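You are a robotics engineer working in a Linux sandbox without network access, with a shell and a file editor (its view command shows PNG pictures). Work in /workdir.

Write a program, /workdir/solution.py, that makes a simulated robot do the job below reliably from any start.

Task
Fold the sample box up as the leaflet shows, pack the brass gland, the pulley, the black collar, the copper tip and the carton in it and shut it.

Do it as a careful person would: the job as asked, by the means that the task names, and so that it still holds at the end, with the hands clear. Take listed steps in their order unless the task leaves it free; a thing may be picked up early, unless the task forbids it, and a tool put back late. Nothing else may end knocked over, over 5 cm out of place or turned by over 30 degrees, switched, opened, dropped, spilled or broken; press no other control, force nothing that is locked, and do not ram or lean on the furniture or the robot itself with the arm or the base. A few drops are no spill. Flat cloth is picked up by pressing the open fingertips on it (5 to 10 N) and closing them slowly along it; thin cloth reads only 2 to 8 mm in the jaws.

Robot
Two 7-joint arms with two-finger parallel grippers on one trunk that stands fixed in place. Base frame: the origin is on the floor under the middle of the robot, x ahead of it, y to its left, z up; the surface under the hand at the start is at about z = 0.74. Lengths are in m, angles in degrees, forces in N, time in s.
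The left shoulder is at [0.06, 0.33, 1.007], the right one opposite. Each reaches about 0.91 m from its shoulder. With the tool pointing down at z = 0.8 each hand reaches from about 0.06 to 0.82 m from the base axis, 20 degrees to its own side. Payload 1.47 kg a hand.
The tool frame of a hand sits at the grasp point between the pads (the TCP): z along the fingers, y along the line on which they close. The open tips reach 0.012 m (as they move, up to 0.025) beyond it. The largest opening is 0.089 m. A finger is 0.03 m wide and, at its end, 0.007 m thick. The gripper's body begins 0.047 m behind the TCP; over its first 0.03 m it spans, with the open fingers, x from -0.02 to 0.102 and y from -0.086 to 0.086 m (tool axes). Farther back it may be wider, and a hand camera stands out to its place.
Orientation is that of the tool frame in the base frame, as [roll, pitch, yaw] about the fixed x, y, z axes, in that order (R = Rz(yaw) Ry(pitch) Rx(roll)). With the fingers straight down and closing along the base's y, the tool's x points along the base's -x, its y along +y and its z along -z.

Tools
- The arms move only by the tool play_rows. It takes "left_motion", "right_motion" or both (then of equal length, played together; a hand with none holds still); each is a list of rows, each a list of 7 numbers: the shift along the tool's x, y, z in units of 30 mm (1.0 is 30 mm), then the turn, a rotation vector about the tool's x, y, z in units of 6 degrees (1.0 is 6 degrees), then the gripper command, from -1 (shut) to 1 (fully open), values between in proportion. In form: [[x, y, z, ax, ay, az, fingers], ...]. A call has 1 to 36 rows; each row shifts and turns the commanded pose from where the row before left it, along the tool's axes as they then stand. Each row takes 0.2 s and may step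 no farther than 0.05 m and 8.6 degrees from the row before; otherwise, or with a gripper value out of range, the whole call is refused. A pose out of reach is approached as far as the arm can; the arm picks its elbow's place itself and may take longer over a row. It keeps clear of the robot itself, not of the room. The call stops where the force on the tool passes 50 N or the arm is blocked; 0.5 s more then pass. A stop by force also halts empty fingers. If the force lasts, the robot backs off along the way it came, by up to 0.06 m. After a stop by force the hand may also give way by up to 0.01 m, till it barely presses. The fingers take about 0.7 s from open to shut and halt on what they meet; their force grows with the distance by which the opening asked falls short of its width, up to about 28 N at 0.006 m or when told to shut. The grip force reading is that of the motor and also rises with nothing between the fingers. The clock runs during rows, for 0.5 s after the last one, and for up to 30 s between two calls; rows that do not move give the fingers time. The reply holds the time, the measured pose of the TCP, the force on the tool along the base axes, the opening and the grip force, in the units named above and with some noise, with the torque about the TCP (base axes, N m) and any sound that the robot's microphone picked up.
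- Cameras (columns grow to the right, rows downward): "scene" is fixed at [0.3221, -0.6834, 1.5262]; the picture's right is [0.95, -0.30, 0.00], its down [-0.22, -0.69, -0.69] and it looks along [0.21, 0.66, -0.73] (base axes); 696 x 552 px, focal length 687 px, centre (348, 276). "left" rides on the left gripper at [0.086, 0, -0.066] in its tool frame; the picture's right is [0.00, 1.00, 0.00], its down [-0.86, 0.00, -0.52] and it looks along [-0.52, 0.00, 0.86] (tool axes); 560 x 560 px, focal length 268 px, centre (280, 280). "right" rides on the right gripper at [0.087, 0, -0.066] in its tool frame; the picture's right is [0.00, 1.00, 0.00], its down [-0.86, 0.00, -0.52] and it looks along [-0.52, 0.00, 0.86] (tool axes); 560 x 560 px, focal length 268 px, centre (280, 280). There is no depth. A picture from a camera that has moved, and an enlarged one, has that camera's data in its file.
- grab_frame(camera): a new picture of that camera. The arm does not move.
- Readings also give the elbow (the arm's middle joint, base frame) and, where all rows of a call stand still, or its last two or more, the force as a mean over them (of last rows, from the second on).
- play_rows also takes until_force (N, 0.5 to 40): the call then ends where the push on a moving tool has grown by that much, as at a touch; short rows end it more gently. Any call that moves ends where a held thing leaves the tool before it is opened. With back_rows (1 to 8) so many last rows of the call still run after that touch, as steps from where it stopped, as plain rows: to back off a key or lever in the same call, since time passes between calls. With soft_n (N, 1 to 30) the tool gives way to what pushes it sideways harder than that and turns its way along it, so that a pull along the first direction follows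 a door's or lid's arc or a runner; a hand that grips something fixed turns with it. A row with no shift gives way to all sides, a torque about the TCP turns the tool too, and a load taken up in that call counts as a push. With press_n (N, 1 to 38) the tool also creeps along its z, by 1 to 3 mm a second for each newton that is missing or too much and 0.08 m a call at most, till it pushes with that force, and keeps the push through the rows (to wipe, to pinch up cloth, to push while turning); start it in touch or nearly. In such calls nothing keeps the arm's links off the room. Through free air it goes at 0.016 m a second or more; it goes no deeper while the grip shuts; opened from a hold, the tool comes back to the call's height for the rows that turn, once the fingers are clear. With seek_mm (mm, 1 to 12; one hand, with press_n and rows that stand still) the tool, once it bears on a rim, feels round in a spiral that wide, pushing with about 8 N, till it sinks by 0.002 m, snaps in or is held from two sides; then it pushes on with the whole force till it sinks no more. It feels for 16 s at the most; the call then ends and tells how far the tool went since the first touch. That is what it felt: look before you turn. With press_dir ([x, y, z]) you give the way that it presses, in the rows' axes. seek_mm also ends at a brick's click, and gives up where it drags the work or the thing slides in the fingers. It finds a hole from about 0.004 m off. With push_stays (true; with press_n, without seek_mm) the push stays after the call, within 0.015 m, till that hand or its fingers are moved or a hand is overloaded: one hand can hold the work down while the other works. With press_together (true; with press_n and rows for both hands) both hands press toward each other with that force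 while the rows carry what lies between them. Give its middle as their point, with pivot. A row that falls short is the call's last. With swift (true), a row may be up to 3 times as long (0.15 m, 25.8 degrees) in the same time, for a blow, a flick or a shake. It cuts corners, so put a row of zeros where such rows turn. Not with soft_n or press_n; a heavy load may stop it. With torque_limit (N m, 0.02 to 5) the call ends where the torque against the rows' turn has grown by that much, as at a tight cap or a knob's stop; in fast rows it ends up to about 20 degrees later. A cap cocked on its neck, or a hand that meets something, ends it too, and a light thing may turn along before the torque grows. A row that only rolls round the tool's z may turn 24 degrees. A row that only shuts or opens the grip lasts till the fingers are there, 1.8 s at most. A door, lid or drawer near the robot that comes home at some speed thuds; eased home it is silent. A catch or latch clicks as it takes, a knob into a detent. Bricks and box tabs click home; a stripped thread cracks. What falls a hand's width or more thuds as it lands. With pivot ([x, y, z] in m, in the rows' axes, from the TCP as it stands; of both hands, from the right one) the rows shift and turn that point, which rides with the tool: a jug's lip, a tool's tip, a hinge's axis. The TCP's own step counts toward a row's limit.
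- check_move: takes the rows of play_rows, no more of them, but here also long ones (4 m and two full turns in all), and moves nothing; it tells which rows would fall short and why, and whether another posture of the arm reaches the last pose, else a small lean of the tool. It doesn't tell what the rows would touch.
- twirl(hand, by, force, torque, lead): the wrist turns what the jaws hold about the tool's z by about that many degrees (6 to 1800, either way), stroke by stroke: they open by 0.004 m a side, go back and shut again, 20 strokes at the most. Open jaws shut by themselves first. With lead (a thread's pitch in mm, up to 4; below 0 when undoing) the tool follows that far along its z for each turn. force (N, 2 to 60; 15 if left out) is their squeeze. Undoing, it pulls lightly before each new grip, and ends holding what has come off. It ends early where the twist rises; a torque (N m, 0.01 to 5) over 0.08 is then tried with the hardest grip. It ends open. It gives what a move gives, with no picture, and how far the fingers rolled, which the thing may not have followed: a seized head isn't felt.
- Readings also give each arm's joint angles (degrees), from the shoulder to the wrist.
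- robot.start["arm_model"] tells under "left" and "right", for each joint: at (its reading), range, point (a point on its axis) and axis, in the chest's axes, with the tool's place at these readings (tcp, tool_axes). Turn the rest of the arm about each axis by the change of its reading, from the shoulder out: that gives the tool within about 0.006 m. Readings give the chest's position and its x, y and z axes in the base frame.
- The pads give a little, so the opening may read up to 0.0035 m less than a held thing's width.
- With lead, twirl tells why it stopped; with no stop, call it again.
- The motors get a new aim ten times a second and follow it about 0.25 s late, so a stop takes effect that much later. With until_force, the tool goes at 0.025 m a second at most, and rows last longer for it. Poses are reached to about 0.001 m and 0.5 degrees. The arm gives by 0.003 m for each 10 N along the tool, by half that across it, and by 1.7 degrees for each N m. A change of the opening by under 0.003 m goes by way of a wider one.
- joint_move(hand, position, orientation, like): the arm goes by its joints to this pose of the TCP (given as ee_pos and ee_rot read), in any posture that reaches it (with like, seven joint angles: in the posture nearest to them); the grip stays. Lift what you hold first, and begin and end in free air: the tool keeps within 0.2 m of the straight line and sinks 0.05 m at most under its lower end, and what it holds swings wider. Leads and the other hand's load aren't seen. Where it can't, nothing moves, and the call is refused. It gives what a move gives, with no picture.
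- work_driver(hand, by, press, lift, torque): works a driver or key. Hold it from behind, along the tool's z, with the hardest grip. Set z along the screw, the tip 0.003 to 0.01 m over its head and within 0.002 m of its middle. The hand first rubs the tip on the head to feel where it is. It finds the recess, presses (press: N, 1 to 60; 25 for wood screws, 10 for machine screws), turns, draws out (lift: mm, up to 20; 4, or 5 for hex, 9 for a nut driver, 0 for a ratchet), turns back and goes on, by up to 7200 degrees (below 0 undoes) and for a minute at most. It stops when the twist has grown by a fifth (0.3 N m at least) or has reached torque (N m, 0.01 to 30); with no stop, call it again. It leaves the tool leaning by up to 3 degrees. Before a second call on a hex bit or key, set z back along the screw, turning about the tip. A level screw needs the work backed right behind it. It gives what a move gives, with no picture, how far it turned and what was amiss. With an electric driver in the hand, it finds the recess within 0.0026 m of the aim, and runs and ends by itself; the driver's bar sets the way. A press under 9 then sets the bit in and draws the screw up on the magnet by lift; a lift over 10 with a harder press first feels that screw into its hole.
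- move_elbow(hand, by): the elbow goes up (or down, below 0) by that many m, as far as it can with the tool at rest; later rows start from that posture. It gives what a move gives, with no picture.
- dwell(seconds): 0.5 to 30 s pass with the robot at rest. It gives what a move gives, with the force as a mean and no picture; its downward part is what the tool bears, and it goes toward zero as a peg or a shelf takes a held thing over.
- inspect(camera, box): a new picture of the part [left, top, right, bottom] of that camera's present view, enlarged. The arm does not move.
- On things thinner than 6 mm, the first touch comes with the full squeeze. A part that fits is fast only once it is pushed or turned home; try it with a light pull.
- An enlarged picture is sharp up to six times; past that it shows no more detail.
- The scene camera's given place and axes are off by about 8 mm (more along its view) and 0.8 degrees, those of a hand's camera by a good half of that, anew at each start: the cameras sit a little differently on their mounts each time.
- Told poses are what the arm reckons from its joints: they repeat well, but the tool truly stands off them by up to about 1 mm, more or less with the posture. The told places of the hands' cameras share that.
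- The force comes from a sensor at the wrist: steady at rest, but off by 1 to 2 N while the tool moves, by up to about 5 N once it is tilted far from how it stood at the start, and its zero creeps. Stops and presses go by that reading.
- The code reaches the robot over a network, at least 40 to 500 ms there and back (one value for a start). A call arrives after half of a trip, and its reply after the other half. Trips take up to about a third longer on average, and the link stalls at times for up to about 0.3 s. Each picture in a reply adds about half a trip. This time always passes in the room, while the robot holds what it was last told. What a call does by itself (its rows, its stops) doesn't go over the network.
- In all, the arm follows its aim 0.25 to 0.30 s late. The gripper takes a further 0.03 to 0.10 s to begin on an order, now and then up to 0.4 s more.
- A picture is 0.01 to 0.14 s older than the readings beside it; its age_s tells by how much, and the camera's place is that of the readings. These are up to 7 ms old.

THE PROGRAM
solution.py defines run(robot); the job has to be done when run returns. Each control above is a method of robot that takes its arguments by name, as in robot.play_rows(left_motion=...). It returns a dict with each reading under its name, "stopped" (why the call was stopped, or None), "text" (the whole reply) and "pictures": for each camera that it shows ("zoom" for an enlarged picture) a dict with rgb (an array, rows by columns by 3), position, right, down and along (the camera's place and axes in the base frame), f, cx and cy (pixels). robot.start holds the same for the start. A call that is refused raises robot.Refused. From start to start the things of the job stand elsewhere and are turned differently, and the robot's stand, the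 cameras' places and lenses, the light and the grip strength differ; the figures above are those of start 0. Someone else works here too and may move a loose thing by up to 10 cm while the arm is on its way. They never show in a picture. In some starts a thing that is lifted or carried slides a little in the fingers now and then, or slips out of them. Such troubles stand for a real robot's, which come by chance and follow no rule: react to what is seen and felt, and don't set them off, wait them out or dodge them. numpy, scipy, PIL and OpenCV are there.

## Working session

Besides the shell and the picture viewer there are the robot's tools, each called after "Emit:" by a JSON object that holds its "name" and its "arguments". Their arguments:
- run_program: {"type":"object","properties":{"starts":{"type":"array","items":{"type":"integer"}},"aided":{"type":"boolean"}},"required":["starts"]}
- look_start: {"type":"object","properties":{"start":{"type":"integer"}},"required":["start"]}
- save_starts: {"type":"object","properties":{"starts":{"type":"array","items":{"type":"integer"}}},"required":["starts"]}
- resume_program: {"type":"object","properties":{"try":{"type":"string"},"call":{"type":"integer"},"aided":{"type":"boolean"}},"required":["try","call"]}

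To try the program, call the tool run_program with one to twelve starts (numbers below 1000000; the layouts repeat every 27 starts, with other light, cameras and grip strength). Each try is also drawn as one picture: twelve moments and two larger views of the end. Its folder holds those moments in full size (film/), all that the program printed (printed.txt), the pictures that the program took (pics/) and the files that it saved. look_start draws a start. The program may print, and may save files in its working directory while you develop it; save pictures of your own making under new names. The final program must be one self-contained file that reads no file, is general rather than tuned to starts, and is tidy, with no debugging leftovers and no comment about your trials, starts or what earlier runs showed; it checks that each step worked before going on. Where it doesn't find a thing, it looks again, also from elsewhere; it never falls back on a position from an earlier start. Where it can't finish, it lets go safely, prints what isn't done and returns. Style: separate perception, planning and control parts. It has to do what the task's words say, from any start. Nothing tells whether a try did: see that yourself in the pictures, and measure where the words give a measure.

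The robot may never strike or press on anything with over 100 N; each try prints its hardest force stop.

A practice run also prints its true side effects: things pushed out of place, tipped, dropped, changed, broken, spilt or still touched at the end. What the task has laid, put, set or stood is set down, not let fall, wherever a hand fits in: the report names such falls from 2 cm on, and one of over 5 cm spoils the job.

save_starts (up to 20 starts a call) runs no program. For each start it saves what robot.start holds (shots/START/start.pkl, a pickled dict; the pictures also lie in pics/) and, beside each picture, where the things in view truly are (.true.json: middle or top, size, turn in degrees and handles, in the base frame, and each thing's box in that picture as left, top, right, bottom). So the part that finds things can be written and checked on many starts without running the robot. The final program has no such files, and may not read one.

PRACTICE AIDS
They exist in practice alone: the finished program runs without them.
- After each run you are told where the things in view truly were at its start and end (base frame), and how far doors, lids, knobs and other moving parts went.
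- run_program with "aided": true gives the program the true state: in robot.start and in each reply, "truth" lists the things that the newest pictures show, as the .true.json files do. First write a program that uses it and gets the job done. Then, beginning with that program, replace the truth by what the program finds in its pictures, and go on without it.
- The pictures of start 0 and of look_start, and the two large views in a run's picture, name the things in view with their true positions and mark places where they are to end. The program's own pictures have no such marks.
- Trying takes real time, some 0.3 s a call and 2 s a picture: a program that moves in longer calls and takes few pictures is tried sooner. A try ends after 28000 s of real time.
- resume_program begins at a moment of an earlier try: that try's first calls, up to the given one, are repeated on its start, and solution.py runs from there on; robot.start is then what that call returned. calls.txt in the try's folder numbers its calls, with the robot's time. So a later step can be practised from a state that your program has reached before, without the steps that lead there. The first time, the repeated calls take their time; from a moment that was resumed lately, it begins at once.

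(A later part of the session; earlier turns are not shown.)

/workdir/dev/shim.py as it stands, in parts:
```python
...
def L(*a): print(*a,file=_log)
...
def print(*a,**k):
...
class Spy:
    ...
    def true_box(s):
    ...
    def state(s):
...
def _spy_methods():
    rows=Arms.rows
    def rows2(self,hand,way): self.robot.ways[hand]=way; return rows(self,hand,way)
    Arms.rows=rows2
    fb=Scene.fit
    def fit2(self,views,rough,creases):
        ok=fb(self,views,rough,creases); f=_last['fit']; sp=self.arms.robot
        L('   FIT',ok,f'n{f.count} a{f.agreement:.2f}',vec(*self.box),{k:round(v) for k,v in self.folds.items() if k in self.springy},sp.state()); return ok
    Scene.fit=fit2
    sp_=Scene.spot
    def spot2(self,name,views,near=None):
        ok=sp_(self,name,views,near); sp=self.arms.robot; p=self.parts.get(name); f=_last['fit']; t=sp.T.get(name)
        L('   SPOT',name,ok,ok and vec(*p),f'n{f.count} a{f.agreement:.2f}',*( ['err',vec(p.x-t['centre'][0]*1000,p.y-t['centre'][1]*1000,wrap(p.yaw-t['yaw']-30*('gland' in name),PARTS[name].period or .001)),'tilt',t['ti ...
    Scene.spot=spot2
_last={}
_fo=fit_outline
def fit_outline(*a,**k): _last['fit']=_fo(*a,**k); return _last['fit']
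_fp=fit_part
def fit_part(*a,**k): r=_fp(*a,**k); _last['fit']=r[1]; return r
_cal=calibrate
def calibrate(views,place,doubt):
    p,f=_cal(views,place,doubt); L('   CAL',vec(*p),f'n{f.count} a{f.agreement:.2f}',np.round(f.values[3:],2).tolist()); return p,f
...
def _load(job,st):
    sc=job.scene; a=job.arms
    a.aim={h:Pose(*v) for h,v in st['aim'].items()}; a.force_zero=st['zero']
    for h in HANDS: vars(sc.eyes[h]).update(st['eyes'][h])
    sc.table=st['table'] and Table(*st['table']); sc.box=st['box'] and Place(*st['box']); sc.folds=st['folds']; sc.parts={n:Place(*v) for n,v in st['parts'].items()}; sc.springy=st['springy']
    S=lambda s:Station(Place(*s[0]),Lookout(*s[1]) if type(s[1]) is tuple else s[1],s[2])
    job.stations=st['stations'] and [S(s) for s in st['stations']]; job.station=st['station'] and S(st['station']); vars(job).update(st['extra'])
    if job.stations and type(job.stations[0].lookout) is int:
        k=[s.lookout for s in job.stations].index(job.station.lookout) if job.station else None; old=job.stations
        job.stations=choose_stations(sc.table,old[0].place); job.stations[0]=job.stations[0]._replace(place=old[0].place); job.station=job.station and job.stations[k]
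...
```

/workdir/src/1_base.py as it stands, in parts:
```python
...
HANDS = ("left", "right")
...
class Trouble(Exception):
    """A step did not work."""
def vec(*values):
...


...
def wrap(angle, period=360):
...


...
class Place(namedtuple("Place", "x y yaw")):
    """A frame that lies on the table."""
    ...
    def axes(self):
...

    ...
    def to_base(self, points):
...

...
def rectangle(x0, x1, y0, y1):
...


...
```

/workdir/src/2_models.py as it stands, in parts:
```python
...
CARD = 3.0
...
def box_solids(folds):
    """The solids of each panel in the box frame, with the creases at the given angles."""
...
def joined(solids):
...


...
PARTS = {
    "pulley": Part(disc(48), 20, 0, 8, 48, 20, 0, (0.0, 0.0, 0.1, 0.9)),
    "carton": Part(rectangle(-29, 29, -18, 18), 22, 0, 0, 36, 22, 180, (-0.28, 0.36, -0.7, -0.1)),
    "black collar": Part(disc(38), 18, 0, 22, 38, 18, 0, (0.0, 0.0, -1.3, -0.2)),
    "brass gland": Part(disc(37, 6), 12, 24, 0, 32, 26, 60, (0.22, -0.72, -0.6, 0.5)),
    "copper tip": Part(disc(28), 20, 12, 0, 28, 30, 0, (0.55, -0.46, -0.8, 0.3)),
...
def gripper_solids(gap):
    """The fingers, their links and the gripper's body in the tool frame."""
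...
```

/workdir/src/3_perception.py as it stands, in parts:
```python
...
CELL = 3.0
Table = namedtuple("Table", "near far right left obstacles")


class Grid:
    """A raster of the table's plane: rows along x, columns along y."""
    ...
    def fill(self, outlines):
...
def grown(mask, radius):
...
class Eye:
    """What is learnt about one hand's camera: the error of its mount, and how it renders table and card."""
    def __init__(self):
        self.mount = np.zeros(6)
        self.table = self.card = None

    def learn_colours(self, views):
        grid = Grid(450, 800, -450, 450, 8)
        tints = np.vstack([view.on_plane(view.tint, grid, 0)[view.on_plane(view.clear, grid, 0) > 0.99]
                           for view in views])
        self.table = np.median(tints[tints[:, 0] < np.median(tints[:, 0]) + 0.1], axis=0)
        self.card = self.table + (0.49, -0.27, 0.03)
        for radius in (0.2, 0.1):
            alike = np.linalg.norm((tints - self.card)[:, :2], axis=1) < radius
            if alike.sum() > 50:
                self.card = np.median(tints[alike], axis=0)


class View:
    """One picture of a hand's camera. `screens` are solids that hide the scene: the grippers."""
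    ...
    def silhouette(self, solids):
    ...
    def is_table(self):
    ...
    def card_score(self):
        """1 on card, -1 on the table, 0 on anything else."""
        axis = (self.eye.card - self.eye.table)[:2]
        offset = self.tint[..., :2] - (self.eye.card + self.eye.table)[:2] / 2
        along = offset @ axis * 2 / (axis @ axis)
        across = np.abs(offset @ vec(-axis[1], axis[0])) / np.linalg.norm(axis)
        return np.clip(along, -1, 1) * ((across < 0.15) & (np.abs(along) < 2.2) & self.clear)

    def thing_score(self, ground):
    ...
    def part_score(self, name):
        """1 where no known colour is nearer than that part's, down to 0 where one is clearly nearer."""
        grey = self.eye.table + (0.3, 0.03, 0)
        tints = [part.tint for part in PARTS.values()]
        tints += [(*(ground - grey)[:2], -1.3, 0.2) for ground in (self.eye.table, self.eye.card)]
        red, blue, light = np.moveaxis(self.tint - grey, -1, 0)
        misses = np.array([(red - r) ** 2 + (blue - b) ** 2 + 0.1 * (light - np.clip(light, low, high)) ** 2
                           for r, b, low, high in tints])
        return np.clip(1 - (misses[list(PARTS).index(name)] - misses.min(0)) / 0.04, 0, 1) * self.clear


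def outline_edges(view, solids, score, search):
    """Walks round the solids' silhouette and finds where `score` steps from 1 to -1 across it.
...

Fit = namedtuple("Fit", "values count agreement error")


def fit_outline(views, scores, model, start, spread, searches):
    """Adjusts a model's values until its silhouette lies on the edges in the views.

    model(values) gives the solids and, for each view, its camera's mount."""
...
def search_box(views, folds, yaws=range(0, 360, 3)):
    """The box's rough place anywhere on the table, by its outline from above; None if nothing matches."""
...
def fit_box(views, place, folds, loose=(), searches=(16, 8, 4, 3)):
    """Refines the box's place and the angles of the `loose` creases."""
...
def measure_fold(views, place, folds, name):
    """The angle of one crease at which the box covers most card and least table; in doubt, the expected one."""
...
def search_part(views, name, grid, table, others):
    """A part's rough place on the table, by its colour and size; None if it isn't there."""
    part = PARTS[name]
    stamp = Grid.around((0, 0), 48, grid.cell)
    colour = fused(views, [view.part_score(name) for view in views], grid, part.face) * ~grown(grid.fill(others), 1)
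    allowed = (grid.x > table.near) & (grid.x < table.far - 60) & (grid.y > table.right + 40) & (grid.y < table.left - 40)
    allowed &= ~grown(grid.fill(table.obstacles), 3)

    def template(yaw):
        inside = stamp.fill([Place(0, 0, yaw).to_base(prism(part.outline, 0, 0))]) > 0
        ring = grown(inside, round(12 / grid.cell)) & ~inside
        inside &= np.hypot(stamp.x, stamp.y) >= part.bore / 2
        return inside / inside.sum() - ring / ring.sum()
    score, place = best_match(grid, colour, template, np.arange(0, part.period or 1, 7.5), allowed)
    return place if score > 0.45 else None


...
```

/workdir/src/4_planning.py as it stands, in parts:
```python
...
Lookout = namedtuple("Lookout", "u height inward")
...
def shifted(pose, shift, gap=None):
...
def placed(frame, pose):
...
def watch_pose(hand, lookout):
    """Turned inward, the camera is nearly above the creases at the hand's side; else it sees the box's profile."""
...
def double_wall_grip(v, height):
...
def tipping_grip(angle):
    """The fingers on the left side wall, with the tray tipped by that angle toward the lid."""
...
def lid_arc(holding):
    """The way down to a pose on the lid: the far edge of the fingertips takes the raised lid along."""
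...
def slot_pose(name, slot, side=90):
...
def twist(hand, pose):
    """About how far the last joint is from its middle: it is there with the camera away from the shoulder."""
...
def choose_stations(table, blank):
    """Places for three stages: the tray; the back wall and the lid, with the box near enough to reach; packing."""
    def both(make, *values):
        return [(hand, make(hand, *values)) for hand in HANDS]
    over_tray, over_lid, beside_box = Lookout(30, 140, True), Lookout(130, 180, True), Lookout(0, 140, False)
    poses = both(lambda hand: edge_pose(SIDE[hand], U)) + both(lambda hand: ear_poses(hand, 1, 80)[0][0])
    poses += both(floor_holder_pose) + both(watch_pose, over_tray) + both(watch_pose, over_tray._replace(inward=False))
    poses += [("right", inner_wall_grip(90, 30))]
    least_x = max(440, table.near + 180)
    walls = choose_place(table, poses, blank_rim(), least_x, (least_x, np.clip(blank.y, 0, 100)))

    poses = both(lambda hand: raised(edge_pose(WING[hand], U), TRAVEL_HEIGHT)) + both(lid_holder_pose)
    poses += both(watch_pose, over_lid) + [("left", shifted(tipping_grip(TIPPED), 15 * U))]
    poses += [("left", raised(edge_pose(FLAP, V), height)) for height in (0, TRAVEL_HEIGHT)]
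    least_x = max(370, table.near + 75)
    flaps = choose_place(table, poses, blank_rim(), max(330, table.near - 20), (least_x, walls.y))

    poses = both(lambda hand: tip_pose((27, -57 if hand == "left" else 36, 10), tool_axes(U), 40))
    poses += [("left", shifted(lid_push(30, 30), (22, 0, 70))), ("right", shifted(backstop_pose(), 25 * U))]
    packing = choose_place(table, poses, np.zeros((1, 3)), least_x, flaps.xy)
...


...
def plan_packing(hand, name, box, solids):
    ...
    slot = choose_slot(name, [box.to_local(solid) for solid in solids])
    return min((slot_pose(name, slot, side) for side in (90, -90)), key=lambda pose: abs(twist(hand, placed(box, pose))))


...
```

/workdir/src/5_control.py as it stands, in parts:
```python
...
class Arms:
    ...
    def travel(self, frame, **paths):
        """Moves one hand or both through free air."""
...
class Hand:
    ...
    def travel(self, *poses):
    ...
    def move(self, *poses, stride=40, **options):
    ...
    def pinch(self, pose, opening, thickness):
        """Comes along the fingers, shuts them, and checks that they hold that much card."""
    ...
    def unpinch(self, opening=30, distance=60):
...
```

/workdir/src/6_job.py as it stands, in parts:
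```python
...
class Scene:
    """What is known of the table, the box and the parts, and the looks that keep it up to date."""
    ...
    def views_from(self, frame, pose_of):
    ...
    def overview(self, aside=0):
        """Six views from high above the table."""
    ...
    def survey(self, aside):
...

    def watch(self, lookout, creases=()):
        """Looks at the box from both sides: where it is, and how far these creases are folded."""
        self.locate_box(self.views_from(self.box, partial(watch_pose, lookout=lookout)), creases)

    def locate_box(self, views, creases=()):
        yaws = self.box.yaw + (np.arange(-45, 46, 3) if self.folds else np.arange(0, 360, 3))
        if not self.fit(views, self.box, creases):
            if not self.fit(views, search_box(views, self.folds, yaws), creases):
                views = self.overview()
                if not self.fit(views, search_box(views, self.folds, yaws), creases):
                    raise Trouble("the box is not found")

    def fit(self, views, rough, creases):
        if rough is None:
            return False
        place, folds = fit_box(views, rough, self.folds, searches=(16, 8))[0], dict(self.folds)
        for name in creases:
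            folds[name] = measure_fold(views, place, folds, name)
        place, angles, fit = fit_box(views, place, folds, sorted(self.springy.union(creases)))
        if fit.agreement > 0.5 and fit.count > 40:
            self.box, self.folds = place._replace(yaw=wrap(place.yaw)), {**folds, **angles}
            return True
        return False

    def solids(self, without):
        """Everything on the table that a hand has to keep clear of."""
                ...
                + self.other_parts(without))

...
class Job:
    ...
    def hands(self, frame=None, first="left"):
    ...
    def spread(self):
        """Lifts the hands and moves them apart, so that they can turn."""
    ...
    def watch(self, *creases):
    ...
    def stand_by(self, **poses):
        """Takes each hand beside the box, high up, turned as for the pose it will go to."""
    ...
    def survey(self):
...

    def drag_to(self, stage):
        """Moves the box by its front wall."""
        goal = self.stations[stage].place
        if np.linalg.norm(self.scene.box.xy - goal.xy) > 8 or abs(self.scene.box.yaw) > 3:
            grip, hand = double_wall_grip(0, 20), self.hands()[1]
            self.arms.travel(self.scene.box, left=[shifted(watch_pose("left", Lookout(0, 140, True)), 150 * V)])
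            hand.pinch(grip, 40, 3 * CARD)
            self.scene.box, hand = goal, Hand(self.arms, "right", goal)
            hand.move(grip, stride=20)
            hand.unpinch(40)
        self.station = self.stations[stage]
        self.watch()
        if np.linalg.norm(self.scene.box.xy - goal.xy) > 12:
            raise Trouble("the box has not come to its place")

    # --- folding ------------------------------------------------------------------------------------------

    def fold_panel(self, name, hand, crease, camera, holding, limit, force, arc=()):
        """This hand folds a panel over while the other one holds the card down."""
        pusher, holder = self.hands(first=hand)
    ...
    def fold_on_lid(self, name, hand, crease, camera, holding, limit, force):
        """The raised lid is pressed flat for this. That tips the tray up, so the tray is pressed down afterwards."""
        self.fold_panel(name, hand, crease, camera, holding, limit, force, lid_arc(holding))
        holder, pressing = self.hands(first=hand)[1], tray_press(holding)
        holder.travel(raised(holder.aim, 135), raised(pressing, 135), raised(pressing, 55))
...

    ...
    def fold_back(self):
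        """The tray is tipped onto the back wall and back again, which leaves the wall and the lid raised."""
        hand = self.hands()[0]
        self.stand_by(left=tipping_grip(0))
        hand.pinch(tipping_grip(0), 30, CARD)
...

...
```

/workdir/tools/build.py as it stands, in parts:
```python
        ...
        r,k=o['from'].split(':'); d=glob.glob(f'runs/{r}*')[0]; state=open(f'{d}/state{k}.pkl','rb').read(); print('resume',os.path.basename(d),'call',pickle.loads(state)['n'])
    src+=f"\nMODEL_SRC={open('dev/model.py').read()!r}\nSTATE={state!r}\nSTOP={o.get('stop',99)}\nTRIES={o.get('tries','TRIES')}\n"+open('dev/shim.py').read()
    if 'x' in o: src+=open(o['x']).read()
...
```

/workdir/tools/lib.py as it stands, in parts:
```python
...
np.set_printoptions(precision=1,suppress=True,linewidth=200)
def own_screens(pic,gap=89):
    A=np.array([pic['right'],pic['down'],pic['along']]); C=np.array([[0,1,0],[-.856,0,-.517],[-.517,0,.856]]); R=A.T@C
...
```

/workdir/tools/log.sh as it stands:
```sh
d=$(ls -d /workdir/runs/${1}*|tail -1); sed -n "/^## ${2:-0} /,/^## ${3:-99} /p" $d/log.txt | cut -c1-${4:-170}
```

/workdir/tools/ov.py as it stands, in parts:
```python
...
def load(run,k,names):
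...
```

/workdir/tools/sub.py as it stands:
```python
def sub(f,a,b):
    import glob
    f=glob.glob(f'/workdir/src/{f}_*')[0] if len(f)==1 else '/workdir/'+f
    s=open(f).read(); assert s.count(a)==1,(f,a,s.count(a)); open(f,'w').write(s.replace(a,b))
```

Emit:
{"name": "resume_program", "arguments": {"try": "083_start13", "call": 249, "aided": true}}

```text
start 13: the program ran to its end; ended at 790 s after 121 calls; force stops 0; side effects: none; picture: runs/086_start13/film.png
truly, at the start (base frame, m): sample box middle [0.599, -0.067, 0.741], turned -73.0 degrees; brass gland middle [0.643, 0.357, 0.753], turned -108.0 degrees; sample box inside top [0.601, -0.067, 0.743], turned -73.0 degrees; pulley middle [0.499, 0.159, 0.75], turned 112.0 degrees; black collar middle [0.394, 0.138, 0.749], turned -75.0 degrees; copper tip middle [0.647, -0.228, 0.755], turned -119.0 degrees; carton middle [0.46, -0.284, 0.751], turned 92.0 degrees; sample box inner wall middle [0.462, -0.109, 0.741], turned to 0.0 degrees (shut 90.0, open 0.0); sample box wall top middle [0.486, -0.101, 0.741], turned to -0.0 degrees (shut 90.0, open 0.0); sample box right front ear middle [0.54, -0.199, 0.741], turned to -0.0 degrees (shut 90.0, open 0.0); sample box front wall middle [0.511, -0.094, 0.741], turned to -0.0 degrees (shut 90.0, open 0.0); sample box left front ear middle [0.477, 0.01, 0.741], turned to -0.0 degrees (shut 90.0, open 0.0); sample box left side middle [0.567, 0.037, 0.741], turned to 0.0 degrees (shut 90.0, open 0.0); sample box right side middle [0.631, -0.172, 0.741], turned to 0.0 degrees (shut 90.0, open 0.0); sample box left back ear middle [0.655, 0.063, 0.741], turned to 0.0 degrees (shut 90.0, open 0.0); sample box right back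 ear middle [0.718, -0.145, 0.741], turned to 0.0 degrees (shut 90.0, open 0.0)
truly, at the end (base frame, m): sample box middle [0.407, 0.011, 0.741], turned -90.0 degrees; brass gland middle [0.643, 0.357, 0.753], turned -108.0 degrees; sample box inside top [0.409, 0.011, 0.743], turned -90.0 degrees; pulley middle [0.583, 0.237, 0.75], turned 106.0 degrees; black collar middle [0.393, 0.237, 0.749], turned -75.0 degrees; copper tip middle [0.647, -0.228, 0.755], turned -119.0 degrees; carton middle [0.46, -0.284, 0.751], turned 92.0 degrees; sample box right side middle [0.407, -0.076, 0.764], turned to 90.7 degrees (shut 90.0, open 0.0); sample box left side middle [0.407, 0.097, 0.764], turned to 90.6 degrees (shut 90.0, open 0.0); sample box right back ear middle [0.471, -0.05, 0.764], turned to 93.6 degrees (shut 90.0, open 0.0); sample box left back ear middle [0.473, 0.072, 0.764], turned to 89.1 degrees (shut 90.0, open 0.0); sample box wall top middle [0.341, 0.01, 0.787], turned to 85.3 degrees (shut 90.0, open 0.0); sample box inner wall middle [0.345, 0.01, 0.765], turned to 93.7 degrees (shut 90.0, open 0.0); sample box front wall middle [0.338, 0.01, 0.764], turned to 89.4 degrees (shut 90.0, open 0.0); sample box left lid wing middle [0.569, 0.093, 0.807], turned to 91.1 degrees (shut 90.0, open 0.0); sample box right lid wing middle [0.569, -0.071, 0.807], turned to 91.1 degrees (shut 90.0, open 0.0)
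truly, parts that move: sample box inner wall turns from 90 (shut) to 0 (open) degrees: 0 at the start, 0 to 137.9 on the way, 93.7 at the end; sample box wall top turns from 90 (shut) to 0 (open) degrees: -0 at the start, -0 to 89 on the way, 85.3 at the end; sample box right front ear turns from 90 (shut) to 0 (open) degrees: -0 at the start, -0 to 94.9 on the way, 89.6 at the end; sample box front wall turns from 90 (shut) to 0 (open) degrees: -0 at the start, -0 to 90.7 on the way, 89.4 at the end; sample box left front ear turns from 90 (shut) to 0 (open) degrees: -0 at the start, -0 to 96.8 on the way, 89.6 at the end; sample box left side turns from 90 (shut) to 0 (open) degrees: 0 at the start, 0 to 92 on the way, 90.6 at the end; sample box right side turns from 90 (shut) to 0 (open) degrees: 0 at the start, 0 to 91.7 on the way, 90.7 at the end; sample box left back ear turns from 90 (shut) to 0 (open) degrees: 0 at the start, 0 to 101.8 on the way, 89.1 at the end
reached 14
```

```bash
cd /workdir; sh tools/log.sh 086 8 14 150 | grep -v "P13" | cut -c1-150
```

```text
## 8 pull the box nearer (resume at call 249)
250 518s L(-0,300,127)g87.6   rs=91 rbe=95 rfe=90 wt=89 iw=90 fw=89 ls=91 box(-1,1;0.2)  
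251 524s R(-65,-0,82)g42.4 J[76,19,-37,119,15,47,118]   lfe=90 lbe=88 box(-1,1;0.1)  
252 526s R(-65,-1,21)g42.4    box(-1,1;0.1)  
253 527s R(-65,-1,19)g9.6   iw=92 box(0,1;0.1)  
254 530s R(-66,-1,19)g9.6    box(0,1;0.2)  
255 531s R(-66,-1,20)g39.6   wt=87 box(0,1;0.2)  
256 533s R(-66,-1,80)g39.6    box(0,1;0.2)  
257 535s L(129,290,135)g87.6 R(-66,-131,134)g39.6    box(0,1;0.2)  
258 541s L(130,150,168)g87.6 R(130,-149,167)g85.6 J[127,-49,-86,116,-51,76,-30]    box(0,1;0.2)  
   FIT True n256 a0.93 [371.2  10.7   0.1] {}  box(-1,0;0.1)
## 9 fold the back wall (resume at call 260)
261 544s L(129,149,168)g87.6 R(128,-150,167)g85.6    box(-1,0;0.1)  
262 548s R(148,-311,320)g59.6    box(-1,0;-0.1)  
263 550s move_elbow right [55.5, -5.9, -48.9, 102.5, -4.6, 81.2, 7.5] 
264 552s joint_move right [7.6, -4.0, -3.6, 102.8, -0.4, 80.8, 4.0] 
265 556s L(23,131,130)g0.0    box(-1,0;0.1)  
266 557s L(10,87,79)g30.0 J[2,-13,39,158,-21,17,-119]    box(-1,0;0.1)  
267 559s L(33,86,24)g30.0    box(-1,0;0.1)  
268 560s L(32,86,24)g2.8    box(-1,0;-0.1 tilt1)  
   MOVED sample box [63.  0. 70.] tilt 82
269 564s L(87,86,43)g2.8 F(-1,2,2)   bw=79 l=3 box(62,0;0.4 tilt82)  
   MOVED sample box [-63.   0. -70.] tilt 1
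270 568s L(32,87,24)g2.8   bw=29 box(-1,0;-0.1 tilt1)  
271 570s L(32,87,23)g30.0    box(-1,1;-0.1)  
272 571s L(9,86,79)g30.0    box(-1,1;-0.1)  
273 573s L(9,130,135)g30.0 R(148,-311,320)g59.6 J[8,-4,-4,103,0,81,4]   l=0 box(-1,1;-0.1)  
274 577s L(130,150,167)g87.6 R(129,-150,167)g87.6    box(-1,1;-0.1)  
   FIT True n244 a0.77 [370.4  11.   -0.1] {'back wall': 28}  box(-0,1;0.1)
## 10 fold the left wing (resume at call 276)
277 582s L(150,131,130)g59.6 R(151,-130,130)g0.0    box(-0,1;0.1)  
278 584s L(190,96,150)g59.6    box(-0,1;0.1)  
279 586s R(155,-44,98)g0.0    box(-0,1;0.1)  
   MOVED sample box [ 8.  0. 31.] tilt 26
280 590s R(190,-44,8)g0.0    box(8,1;0.1 tilt26)  
281 592s R(189,-44,3)g0.0 F(3,-5,26)  P25  box(9,1;0.1 tilt28)  
282 594s L(189,96,36)g59.6    box(9,1;0.1 tilt28)  
283 597s L(189,96,4)g59.6 touch   box(9,1;0.1 tilt28)  
284 598s L(190,96,4)g60.0    box(9,1;0.1 tilt28)  
285 600s L(190,90,4)g60.0 F(0,2,0) touch   box(9,1;0.1 tilt28)  
291 610s L(190,96,34)g59.6   llw=38 box(9,1;0.1 tilt28)  
292 612s L(190,94,13)g59.6    box(9,1;0.1 tilt28)  
293 615s L(191,51,27)g26.0 F(-0,3,3)   llw=132 box(9,1;0.1 tilt28)  
294 618s L(192,36,12)g27.2 F(-9,12,19)  P25 llw=172 box(9,1;0.1 tilt28)  
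295 620s L(190,92,27)g25.6   llw=91 box(9,1;0.1 tilt28)  
296 622s L(190,92,152)g25.6    box(9,1;0.1 tilt28)  
   MOVED sample box [-10.   0. -33.] tilt 0
297 626s R(151,-44,91)g0.0    box(-1,1;0.1)  
298 627s R(151,-44,90)g0.0    box(-1,1;0.1)  
299 629s R(20,0,55)g0.0    box(-1,1;0.1)  
300 631s R(20,0,8)g0.0    box(-1,1;0.1)  
301 634s L(190,127,151)g25.6 R(20,-130,135)g0.0    box(-1,1;0.1)  
302 638s L(130,149,167)g87.6 R(130,-150,167)g87.6    box(-1,1;0.1)  
   FIT True n238 a0.87 [369.9  11.4  -0.3] {'back wall': 27, 'left wing': 92}  box(-1,1;0.3)
## 11 fold the right wing (resume at call 304)
305 643s L(150,130,130)g0.0 R(150,-130,130)g61.6    box(-1,1;0.3)  
306 644s R(190,-95,150)g61.6    box(-1,1;0.3)  
307 646s L(155,44,97)g0.0    box(-1,1;0.3)  
   MOVED sample box [ 8.  0. 31.] tilt 26
308 650s L(190,44,7)g0.0    box(7,1;0.3 tilt26)  
309 652s L(188,44,3)g0.0 F(-0,4,27)  P24 bw=27 box(8,1;0.3 tilt28)  
310 654s R(190,-96,36)g61.6    box(8,1;0.3 tilt28)  
311 657s R(190,-96,4)g61.6 touch   box(8,1;0.3 tilt28)  
312 658s R(190,-96,4)g61.6    box(8,1;0.3 tilt28)  
313 660s R(189,-87,4)g61.6 touch   box(8,1;0.3 tilt28)  
319 672s R(190,-93,35)g62.0   rlw=36 box(8,1;0.3 tilt28)  
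320 673s R(190,-93,13)g62.0    box(8,1;0.3 tilt28)  
321 677s R(191,-49,28)g26.4 F(-2,-3,3)   rlw=131 box(8,1;0.3 tilt28)  
322 679s R(192,-35,11)g27.6 F(-8,-12,18)  P25 rlw=172 box(8,1;0.3 tilt28)  
323 682s R(190,-89,26)g26.0   rlw=91 box(8,1;0.3 tilt28)  
324 684s R(189,-89,150)g26.0    box(8,1;0.3 tilt28)  
   MOVED sample box [ -9.   0. -32.] tilt 0
325 687s L(151,44,90)g0.0    box(-1,1;0.3)  
326 689s L(151,44,90)g0.0    box(-1,1;0.3)  
327 691s L(20,-0,56)g0.0    box(-1,1;0.5)  
328 693s L(20,-0,10)g0.0    box(-1,1;0.5)  
329 696s L(20,130,136)g0.0 R(190,-128,150)g26.0    box(-1,1;0.3)  
330 699s L(130,150,168)g87.6 R(130,-151,168)g88.4    box(-1,1;0.3)  
   FIT True n225 a0.89 [369.8  11.1  -0.2] {'back wall': 27, 'left wing': 92, 'right wing': 92}  box(-1,1;0.2)
## 12 fold the flap (resume at call 332)
333 708s L(151,130,130)g60.0 J[22,14,0,111,2,60,110] R(136,-130,130)g0.0    box(-1,1;0.2)  
334 710s L(255,-0,151)g60.0    box(-1,1;0.2)  
335 712s R(122,0,72)g0.0    box(-1,1;0.2)  
   MOVED sample box [ 8.  0. 31.] tilt 26
336 714s R(145,0,11)g0.0    box(7,1;0.2 tilt26)  
337 717s R(144,-2,7)g0.0 F(-3,-1,29)  P25  box(8,-0;0.4 tilt27)  
338 719s L(255,-0,36)g60.0    box(8,-0;0.4 tilt27)  
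339 722s L(255,-1,4)g60.0 touch   box(8,1;0.4 tilt27)  
340 724s L(255,-1,4)g60.0 F(-0,0,3)    box(8,1;0.4 tilt27)  
341 725s L(249,-0,4)g60.0 F(0,1,3) touch   box(8,1;0.4 tilt27)  
347 736s L(255,-1,29)g60.0   lf=35 box(7,1;0.4 tilt27)  
348 738s L(254,-1,13)g60.0    box(7,1;0.4 tilt27)  
349 742s L(221,-0,33)g26.4 F(2,0,3)   lf=107 box(7,1;0.4 tilt27)  
350 744s L(255,0,21)g26.0   lf=54 box(7,1;0.4 tilt27)  
351 746s L(255,0,151)g26.0    box(7,1;0.4 tilt27)  
   MOVED sample box [ -8.  -1. -32.] tilt 0
352 749s R(121,-3,66)g0.0    box(-1,-0;0.2)  
353 751s R(121,-3,85)g0.0    box(-1,-0;0.2)  
354 753s R(19,1,55)g0.0    box(-1,-0;0.4)  
355 755s R(21,0,9)g0.0    box(-1,-0;0.4)  
356 758s L(255,129,150)g26.0 R(21,-130,135)g0.0    box(-1,-0;0.2)  
357 764s L(130,150,168)g88.0 R(131,-150,166)g87.6    box(-1,-0;0.2)  
   FIT True n271 a0.75 [369.9  10.9   0.1] {'back wall': 25, 'left wing': 92, 'right wing': 91, 'flap': 56}  box(-1,0;-0.1)
## 13 set the box ready for packing (resume at call 359)
360 767s L(-0,299,128)g88.0    box(-1,0;-0.1)  
361 773s R(-66,1,82)g41.6    box(-1,0;0.1)  
362 775s R(-66,-0,21)g41.6    box(-1,0;0.1)  
363 777s R(-65,-0,20)g9.6   iw=94 box(0,0;0.1)  
364 778s R(-65,-0,21)g9.6    box(0,1;0.0)  
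365 780s R(-65,-0,21)g39.6    box(0,1;0.2)  
366 781s R(-66,-1,81)g39.6    box(0,1;0.2)  
367 783s L(-38,300,135)g88.0 R(-66,-130,135)g39.6    box(0,1;0.2)  
368 789s L(1,115,128)g88.0 J[-31,-11,60,138,13,48,111] R(0,-115,127)g88.0    box(0,1;0.0)  
   FIT True n357 a0.65 [409.8  10.3   0.3] {'back wall': 25, 'left wing': 89, 'right wing': 88, 'flap': 56} wt=85 box(-3,1;-0.3)
## 14 end (resume at call 370)
```

```bash
cd /workdir; cat > dev/x7.py <<'E'
def experiment(job):
    sc=job.scene; a=job.arms; out={}
    pic=a.picture
    for lo in (Lookout(0,140,False),Lookout(0,140,True),Lookout(40,180,True),Lookout(40,180,False)):
        job.spread(); a.travel(sc.box,**{h:[watch_pose(h,lo)] for h in HANDS})
        screens=[s@p.axes.T+p.tcp for p in map(a.measured,HANDS) for s in gripper_solids(p.gap)]
        out[tuple(lo)]=[(h,pic(h),screens) for h in HANDS]
    pickle.dump(dict(views=out,T=a.robot.T,tb=tuple(a.robot.true_box())),open('views.pkl','wb'))
E
python3 tools/build.py from=086_start13:14 x=dev/x7.py
```

```text
resume 086_start13 call 370
```

Emit:
{"name": "resume_program", "arguments": {"try": "086_start13", "call": 370, "aided": true}}

```text
start 13: the program ran to its end; ended at 816 s after 16 calls; force stops 0; side effects: none; picture: runs/087_start13/film.png
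truly, at the start (base frame, m): sample box middle [0.599, -0.067, 0.741], turned -73.0 degrees; brass gland middle [0.643, 0.357, 0.753], turned -108.0 degrees; sample box inside top [0.601, -0.067, 0.743], turned -73.0 degrees; pulley middle [0.499, 0.159, 0.75], turned 112.0 degrees; black collar middle [0.394, 0.138, 0.749], turned -75.0 degrees; copper tip middle [0.647, -0.228, 0.755], turned -119.0 degrees; carton middle [0.46, -0.284, 0.751], turned 92.0 degrees; sample box inner wall middle [0.462, -0.109, 0.741], turned to 0.0 degrees (shut 90.0, open 0.0); sample box wall top middle [0.486, -0.101, 0.741], turned to -0.0 degrees (shut 90.0, open 0.0); sample box right front ear middle [0.54, -0.199, 0.741], turned to -0.0 degrees (shut 90.0, open 0.0); sample box front wall middle [0.511, -0.094, 0.741], turned to -0.0 degrees (shut 90.0, open 0.0); sample box left front ear middle [0.477, 0.01, 0.741], turned to -0.0 degrees (shut 90.0, open 0.0); sample box left side middle [0.567, 0.037, 0.741], turned to 0.0 degrees (shut 90.0, open 0.0); sample box right side middle [0.631, -0.172, 0.741], turned to 0.0 degrees (shut 90.0, open 0.0); sample box left back ear middle [0.655, 0.063, 0.741], turned to 0.0 degrees (shut 90.0, open 0.0); sample box right back ear middle [0.718, -0.145, 0.741], turned to 0.0 degrees (shut 90.0, open 0.0)
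truly, at the end (base frame, m): sample box middle [0.407, 0.011, 0.741], turned -90.0 degrees; brass gland middle [0.643, 0.357, 0.753], turned -108.0 degrees; sample box inside top [0.409, 0.011, 0.743], turned -90.0 degrees; pulley middle [0.583, 0.237, 0.75], turned 106.0 degrees; black collar middle [0.393, 0.237, 0.749], turned -75.0 degrees; copper tip middle [0.647, -0.228, 0.755], turned -119.0 degrees; carton middle [0.46, -0.284, 0.751], turned 92.0 degrees; sample box left side middle [0.407, 0.097, 0.764], turned to 90.6 degrees (shut 90.0, open 0.0); sample box right side middle [0.407, -0.076, 0.764], turned to 90.7 degrees (shut 90.0, open 0.0); sample box left back ear middle [0.473, 0.072, 0.764], turned to 89.1 degrees (shut 90.0, open 0.0); sample box right back ear middle [0.471, -0.05, 0.764], turned to 93.6 degrees (shut 90.0, open 0.0); sample box left lid wing middle [0.569, 0.093, 0.807], turned to 91.1 degrees (shut 90.0, open 0.0); sample box right lid wing middle [0.569, -0.071, 0.807], turned to 91.1 degrees (shut 90.0, open 0.0); sample box wall top middle [0.341, 0.01, 0.787], turned to 85.3 degrees (shut 90.0, open 0.0); sample box back wall middle [0.497, 0.011, 0.752], turned to 26.7 degrees (shut 90.0, open 0.0); sample box lid middle [0.574, 0.011, 0.79], turned to -0.3 degrees (shut 90.0, open 0.0)
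truly, parts that move: sample box inner wall turns from 90 (shut) to 0 (open) degrees: 0 at the start, 0 to 93.7 on the way, 93.7 at the end; sample box wall top turns from 90 (shut) to 0 (open) degrees: -0 at the start, -0 to 89 on the way, 85.3 at the end; sample box right front ear turns from 90 (shut) to 0 (open) degrees: -0 at the start, -0 to 89.6 on the way, 89.6 at the end; sample box front wall turns from 90 (shut) to 0 (open) degrees: -0 at the start, -0 to 89.5 on the way, 89.4 at the end; sample box left front ear turns from 90 (shut) to 0 (open) degrees: -0 at the start, -0 to 89.6 on the way, 89.6 at the end; sample box left side turns from 90 (shut) to 0 (open) degrees: 0 at the start, 0 to 91 on the way, 90.6 at the end; sample box right side turns from 90 (shut) to 0 (open) degrees: 0 at the start, 0 to 90.9 on the way, 90.7 at the end; sample box left back ear turns from 90 (shut) to 0 (open) degrees: 0 at the start, 0 to 89.1 on the way, 89.1 at the end
```

```bash
cd /workdir; cat > /tmp/c3.py <<'E'
exec(open('/workdir/tools/lib.py').read())
from PIL import Image
st=pickle.load(open('runs/086_start13/state14.pkl','rb')); D=pickle.load(open('runs/087_start13/views.pkl','rb'))
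eyes={h:Eye() for h in HANDS}
for h in HANDS: vars(eyes[h]).update(st['eyes'][h])
tb=Place(*D['tb']); folds=st['folds']; print(tb,{k:round(v) for k,v in folds.items()})
ims=[]
for lo,vs in D['views'].items():
    views=[View(p,eyes[h],s) for h,p,s in vs]
    place,ang,fit=fit_box(views,Place(*st['box']),folds,sorted(st['springy']))
    print(lo,vec(*place)-vec(*tb),fit.count,round(fit.agreement,2),round(fit.error,2),{k:round(v) for k,v in ang.items()})
    if lo in((0,140,False),(40,180,True)):
      for v,(h,p,s) in zip(views,vs):
        sol=[place.to_base(x) for x in joined(box_solids({**folds,**ang}))]
        im=p['rgb'].copy()
        e,sh=outline_edges(v,sol,v.card_score(),3)
        cs,_=cv2.findContours(v.silhouette(sol),cv2.RETR_LIST,cv2.CHAIN_APPROX_NONE); cv2.drawContours(im,cs,-1,(255,0,0),1)
        for x,y in e[:,5:7]: cv2.circle(im,(int(round(x)),int(round(y))),1,(255,255,0),-1)
        ims.append(im); print('  ',h,len(e),round(sh,2))
Image.fromarray(np.vstack([np.hstack(ims[:2]),np.hstack(ims[2:])])).save('/tmp/a.png')
E
python3 /tmp/c3.py
```

```text
Place(x=407.0, y=11.0, yaw=np.float64(0.0)) {'left side': 93, 'left front ear': 92, 'left back ear': 92, 'right side': 92, 'right front ear': 92, 'right back ear': 92, 'front wall': 91, 'inner wall': 94, 'wall top': 86, 'back wall': 25, 'left wing': 89, 'right wing': 88, 'flap': 56}
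(0, 140, False) [ 2.7 -0.8  0.3] 360 0.66 0.84 {'back wall': 26, 'flap': 56, 'left wing': 86, 'right wing': 86}
   left 179 0.77
   right 183 0.82
(0, 140, True) [ 1.  -1.3 -0.1] 176 0.74 0.61 {'back wall': 26, 'flap': 56, 'left wing': 93, 'right wing': 92}
(40, 180, True) [ 1.8 -1.  -0. ] 189 0.55 0.71 {'back wall': 27, 'flap': 56, 'left wing': 93, 'right wing': 92}
   left 94 0.67
   right 94 0.53
(40, 180, False) [ 1.7 -0.4  0.1] 409 0.86 0.7 {'back wall': 26, 'flap': 54, 'left wing': 88, 'right wing': 86}
```

View /tmp/a.png

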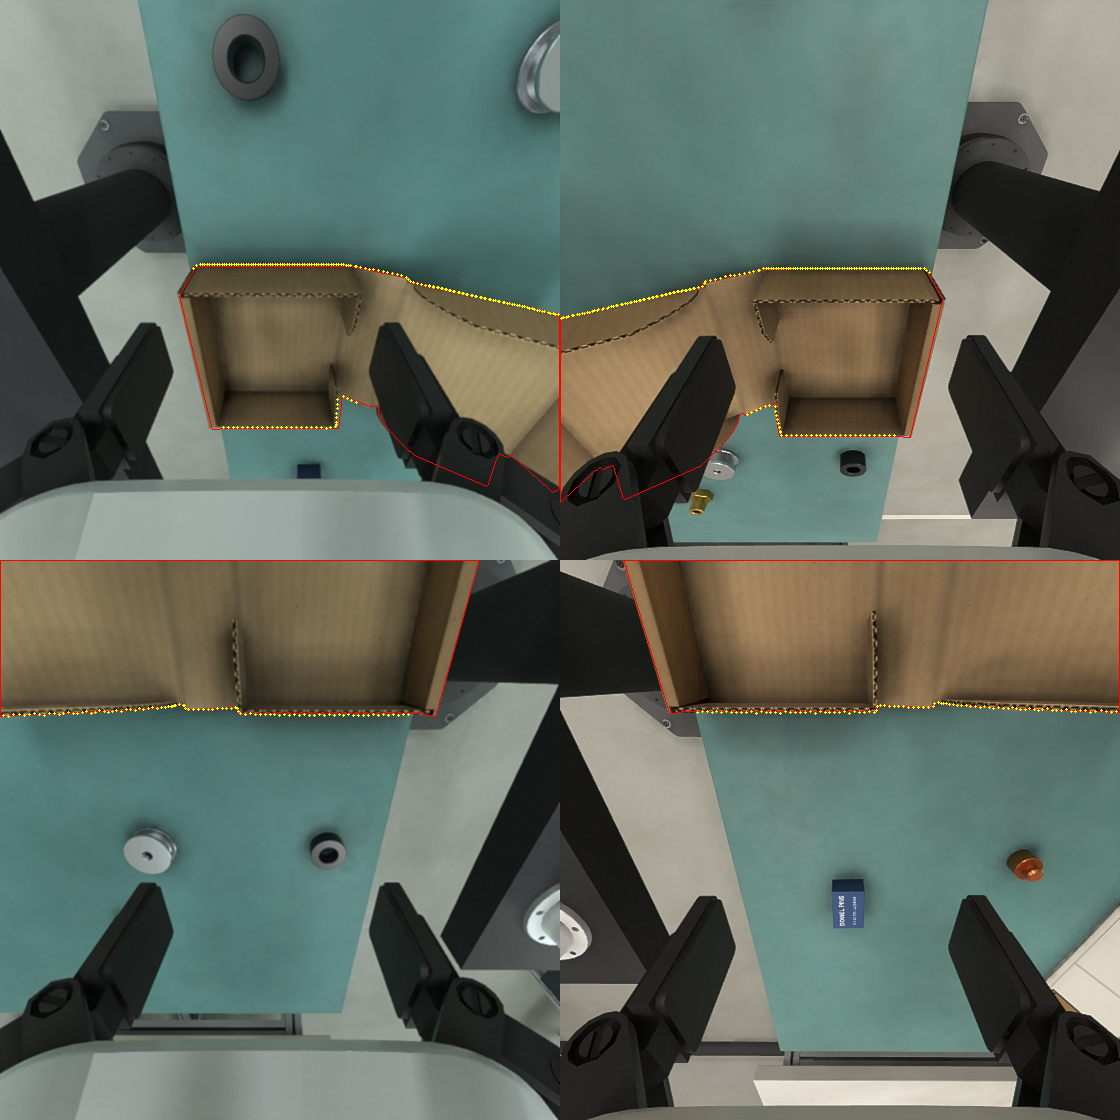

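```bash
cd /workdir; python3 - <<'E'
exec(open('/workdir/tools/sub.py').read())
sub('6','''            self.box, self.folds = place._replace(yaw=wrap(place.yaw)), {**folds, **angles}
''','''            self.box = place._replace(yaw=wrap(place.yaw))
            self.folds.update(angles)
''')
sub('3','''        """1 on card, -1 on the table, 0 on anything else."""
        axis = (self.eye.card - self.eye.table)[:2]
        offset = self.tint[..., :2] - (self.eye.card + self.eye.table)[:2] / 2
        along = offset @ axis * 2 / (axis @ axis)
        across = np.abs(offset @ vec(-axis[1], axis[0])) / np.linalg.norm(axis)
        return np.clip(along, -1, 1) * ((across < 0.15) & (np.abs(along) < 2.2) & self.clear)
''','''        """1 on card, -1 on the table or, away from it, on the grey room; 0 on anything else."""
        def against(ground):
            axis = (self.eye.card - ground)[:2]
            offset = self.tint[..., :2] - (self.eye.card + ground)[:2] / 2
            along = offset @ axis * 2 / (axis @ axis)
            across = np.abs(offset @ vec(-axis[1], axis[0])) / np.linalg.norm(axis)
            return np.clip(along, -1, 1) * ((across < 0.15) & (np.abs(along) < 2.2))
        return np.where(grown(self.is_table(), 12), against(self.eye.table), against(self.eye.grey)) * self.clear
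''')
sub('3','''        self.table = self.card = None
''','''        self.table = self.card = self.grey = None
''')
sub('3','''        self.card = self.table + (0.49, -0.27, 0.03)
''','''        self.card, self.grey = self.table + (0.49, -0.27, 0.03), self.table + (0.3, 0.03, 0)
''')
sub('3','''        grey = self.eye.table + (0.3, 0.03, 0)
        tints = [part.tint for part in PARTS.values()]
''','''        grey, tints = self.eye.grey, [part.tint for part in PARTS.values()]
''')
sub('dev/shim.py',"    for h in HANDS: vars(sc.eyes[h]).update(st['eyes'][h])","    for h in HANDS: vars(sc.eyes[h]).update({'grey':st['eyes'][h]['table']+(0.3,0.03,0),**st['eyes'][h]} if st['eyes'][h]['table'] is not None else {})")
sub('tools/lib.py','def own_screens','''def load_eyes(st):
    eyes={h:Eye() for h in HANDS}
    for h in HANDS: vars(eyes[h]).update({'grey':st['eyes'][h]['table']+(0.3,0.03,0),**st['eyes'][h]})
    return eyes
def own_screens''')
E
python3 - <<'E'
s=open('/tmp/c3.py').read()
s=s.replace("""eyes={h:Eye() for h in HANDS}
for h in HANDS: vars(eyes[h]).update(st['eyes'][h])""","eyes=load_eyes(st); st['folds'].update({'front wall':90,'left side':90,'right side':90})")
s=s.replace("if lo in((0,140,False),(40,180,True)):","if lo in((40,180,False),):").replace("ims.append(im);","ims.append(im); ims.append(np.dstack([(v.card_score()*127+128).astype(np.uint8)]*3));")
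s=s.replace("np.vstack([np.hstack(ims[:2]),np.hstack(ims[2:])])","np.vstack([np.hstack(ims[:2])[170:500],np.hstack(ims[2:])[170:500]])")
open('/tmp/c3.py','w').write(s)
E
python3 /tmp/c3.py
```

```text
Place(x=407.0, y=11.0, yaw=np.float64(0.0)) {'left side': 90, 'left front ear': 92, 'left back ear': 92, 'right side': 90, 'right front ear': 92, 'right back ear': 92, 'front wall': 90, 'inner wall': 94, 'wall top': 86, 'back wall': 25, 'left wing': 89, 'right wing': 88, 'flap': 56}
(0, 140, False) [ 1.1  0.6 -0.2] 480 0.8 0.85 {'back wall': 25, 'flap': 56, 'left wing': 87, 'right wing': 86}
(0, 140, True) [ 0.7 -0.5 -0.3] 352 0.76 0.93 {'back wall': 24, 'flap': 56, 'left wing': 93, 'right wing': 91}
(40, 180, True) [ 0.6 -0.4 -0.4] 389 0.84 0.89 {'back wall': 26, 'flap': 56, 'left wing': 93, 'right wing': 92}
(40, 180, False) [ 1.3 -0.1  0. ] 449 0.89 0.75 {'back wall': 26, 'flap': 52, 'left wing': 89, 'right wing': 87}
   left 222 1.0
   right 226 0.99
```

View /tmp/a.png

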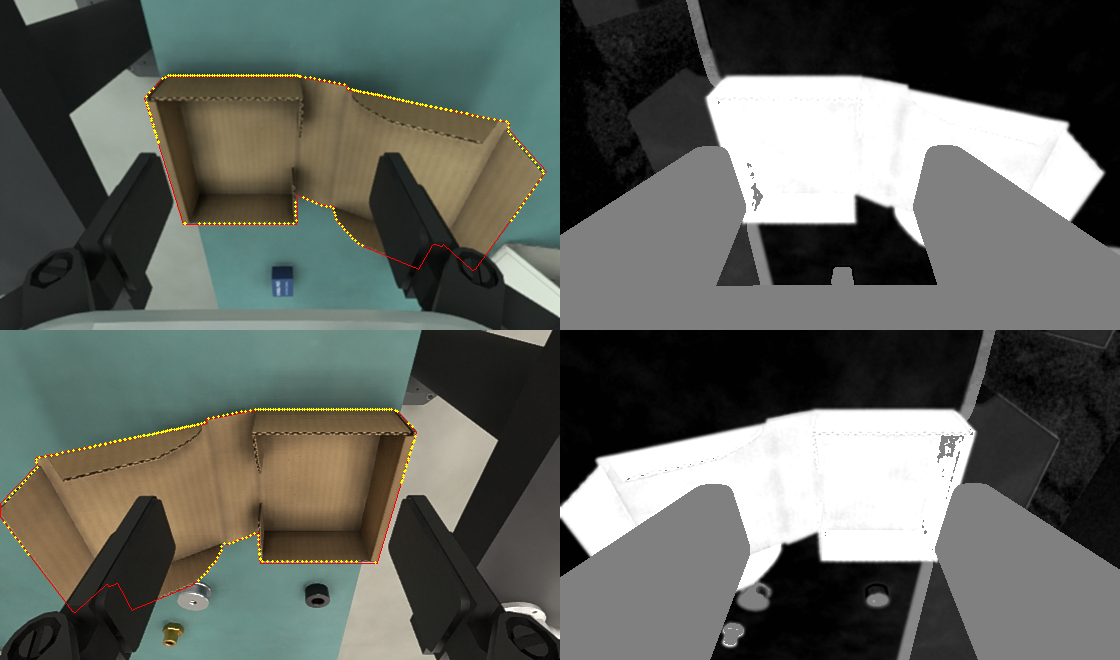

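```bash
cd /workdir; python3 - <<'E'
exec(open('/workdir/tools/sub.py').read())
s=open('/workdir/src/6_job.py').read(); a=s.index('    def watch(self, lookout'); b=s.index('    def solids(self')
s=s[:a]+'''    def watch(self, lookout, creases=()):
        """Looks at the box from both sides: where it is, and how far these creases are folded."""
        for _ in range(2):
            believed = self.box
            self.locate_box(self.views_from(believed, partial(watch_pose, lookout=lookout)), creases)
            if np.linalg.norm(self.box.xy - believed.xy) < 15:
                return

    def locate_box(self, views, creases=()):
        """Fits the box where it was. If that fits badly, it is searched for, in the end from high above."""
        def sighted(rough):
            return sight_box(views, rough, self.folds, self.springy, creases)
        yaws = self.box.yaw + (np.arange(-45, 46, 3) if self.folds else np.arange(0, 360, 3))
        best = sighted(self.box)
        if best.agreement < 0.72:
            best = max(best, sighted(search_box(views, self.folds, yaws)), key=lambda sighting: sighting.agreement)
        if best.agreement < 0.5:
            views = self.overview()
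            best = sighted(search_box(views, self.folds, yaws))
        if best.agreement < 0.5:
            raise Trouble("the box is not found")
        self.box = best.place
        self.folds.update(best.angles)

'''+s[b:]
open('/workdir/src/6_job.py','w').write(s)
sub('3','''def calibrate(views''','''def sight_box(views, rough, folds, springy, unknown):
    """Fits the box from a rough place on. Springy creases stand about as thought, unknown ones at any angle."""
    if rough is None:
        return Sighting(0.0, None, {})
    place, folds = fit_box(views, rough, folds, searches=(16, 8))[0], dict(folds)
    for name in unknown:
        folds[name] = measure_fold(views, place, folds, name)
    place, angles, fit = fit_box(views, place, folds, sorted({*springy, *unknown}))
    return Sighting(fit.agreement * (fit.count > 40), place._replace(yaw=wrap(place.yaw)), angles)


def calibrate(views''')
sub('3','''Table = namedtuple("Table", "near far right left obstacles")
''','''Table = namedtuple("Table", "near far right left obstacles")
Fit = namedtuple("Fit", "values count agreement error")
Sighting = namedtuple("Sighting", "agreement place angles")
''')
sub('3','''

Fit = namedtuple("Fit", "values count agreement error")


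def fit_outline''','''

def fit_outline''')
sub('3','''    allowed = (grid.x > table.near) & (grid.x < table.far - 60) & (grid.y > table.right + 40) & (grid.y < table.left - 40)
    allowed &= ~grown(grid.fill(table.obstacles), 3)
''','''    allowed = grid.fill([rectangle(table.near, table.far - 60, table.right + 40, table.left - 40)]) > 0
    allowed &= ~grown(grid.fill(table.obstacles), 3)
''')
sub('4','''    return min((slot_pose(name, slot, side) for side in (90, -90)), key=lambda pose: abs(twist(hand, placed(box, pose))))''','''    poses = [slot_pose(name, slot, side) for side in (90, -90)]
    return min(poses, key=lambda pose: abs(twist(hand, placed(box, pose))))''')
sub('4','Lookout(0, 140, False)','Lookout(45, 180, False)')
s=open('/workdir/dev/shim.py').read(); a=s.index('    fb=Scene.fit'); b=s.index('    sp_=Scene.spot')
s=s[:a]+'''    lb=Scene.locate_box
    def lb2(self,views,creases=()):
        _last['ag']=[]; ok=False
        try: lb(self,views,creases); ok=True
        finally: L('   FIT',ok,'a',_last['ag'],vec(*self.box),{k:round(v) for k,v in self.folds.items() if k in self.springy},self.arms.robot.state())
    Scene.locate_box=lb2
'''+s[b:]
s=s.replace("_cal=calibrate\n","_sb=sight_box\ndef sight_box(*a): r=_sb(*a); _last['ag'].append(round(float(r.agreement),2)); return r\n_cal=calibrate\n")
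open('/workdir/dev/shim.py','w').write(s)
E
grep -H "MOVED" runs/0[56][0-9]*/log.txt runs/070*/log.txt runs/072*/log.txt | awk '{$1=substr($1,6,12); print}' | cut -c1-90 | sort | uniq | head -60; ls runs/04[45]*/*.pkl
```

```text
070_start7/l MOVED brass gland [-67. -48. 0.] tilt 0
072_start13/ MOVED pulley [ 39. -20. 0.] tilt 0
072_start13/ MOVED pulley [ 43. -22. 0.] tilt 0
runs/044_start17/survey.pkl
runs/045_start11/survey.pkl
runs/045_start19/survey.pkl
runs/045_start6/survey.pkl
```

```bash
cd /workdir; python3 - <<'E'
exec(open('/workdir/tools/sub.py').read())
s=open('/workdir/src/6_job.py').read(); a=s.index('    def drag_to(self'); b=s.index('    # --- folding')
s=s[:a]+'''    def drag_to(self, stage):
        """Moves the box to a station by its front wall, unless it stands there."""
        self.station = self.stations[stage]
        if self.at_station():
            return
        grip, hand = double_wall_grip(0, 20), self.hands()[1]
        self.arms.travel(self.scene.box, left=[shifted(watch_pose("left", Lookout(0, 140, True)), 150 * V)])
        hand.pinch(grip, 40, 3 * CARD)
        self.scene.box = hand.frame = self.station.place
        hand.move(grip, stride=20)
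        hand.unpinch(40)
        self.watch()
        if not self.at_station():
            raise Trouble("the box has not come to its place")

    def at_station(self):
        return np.linalg.norm(self.scene.box.xy - self.station.place.xy) < 12 and abs(self.scene.box.yaw) < 4

'''+s[b:]
open('/workdir/src/6_job.py','w').write(s)
sub('6','''        self.fold_panel(name, hand, crease, camera, holding, limit, force, lid_arc(holding))
''','''        self.drag_to(1)
        self.fold_panel(name, hand, crease, camera, holding, limit, force, lid_arc(holding))
''')
sub('6','''        hand = self.hands()[0]
        self.stand_by(left=tipping_grip(0))''','''        self.drag_to(1)
        hand = self.hands()[0]
        self.stand_by(left=tipping_grip(0))''')
E
cat > /tmp/c4.py <<'E'
exec(open('/workdir/tools/lib.py').read())
for f in sorted(glob.glob('runs/04[45]*/survey.pkl')):
    D=pickle.load(open(f,'rb')); print(f,type(D), list(D)[:3] if isinstance(D,dict) else (len(D),type(D[0]),[ (type(x),) for x in D[0]] if not isinstance(D[0],dict) else list(D[0])))
E
python3 /tmp/c4.py
```

```text
runs/044_start17/survey.pkl <class 'list'> (6, <class 'dict'>, ['stopped', 'text', 'taken', 'truth', 'pictures', 'hand'])
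runs/045_start11/survey.pkl <class 'list'> (6, <class 'dict'>, ['stopped', 'text', 'taken', 'truth', 'pictures', 'hand'])
runs/045_start19/survey.pkl <class 'list'> (6, <class 'dict'>, ['stopped', 'text', 'taken', 'truth', 'pictures', 'hand'])
runs/045_start6/survey.pkl <class 'list'> (6, <class 'dict'>, ['stopped', 'text', 'taken', 'truth', 'pictures', 'hand'])
```

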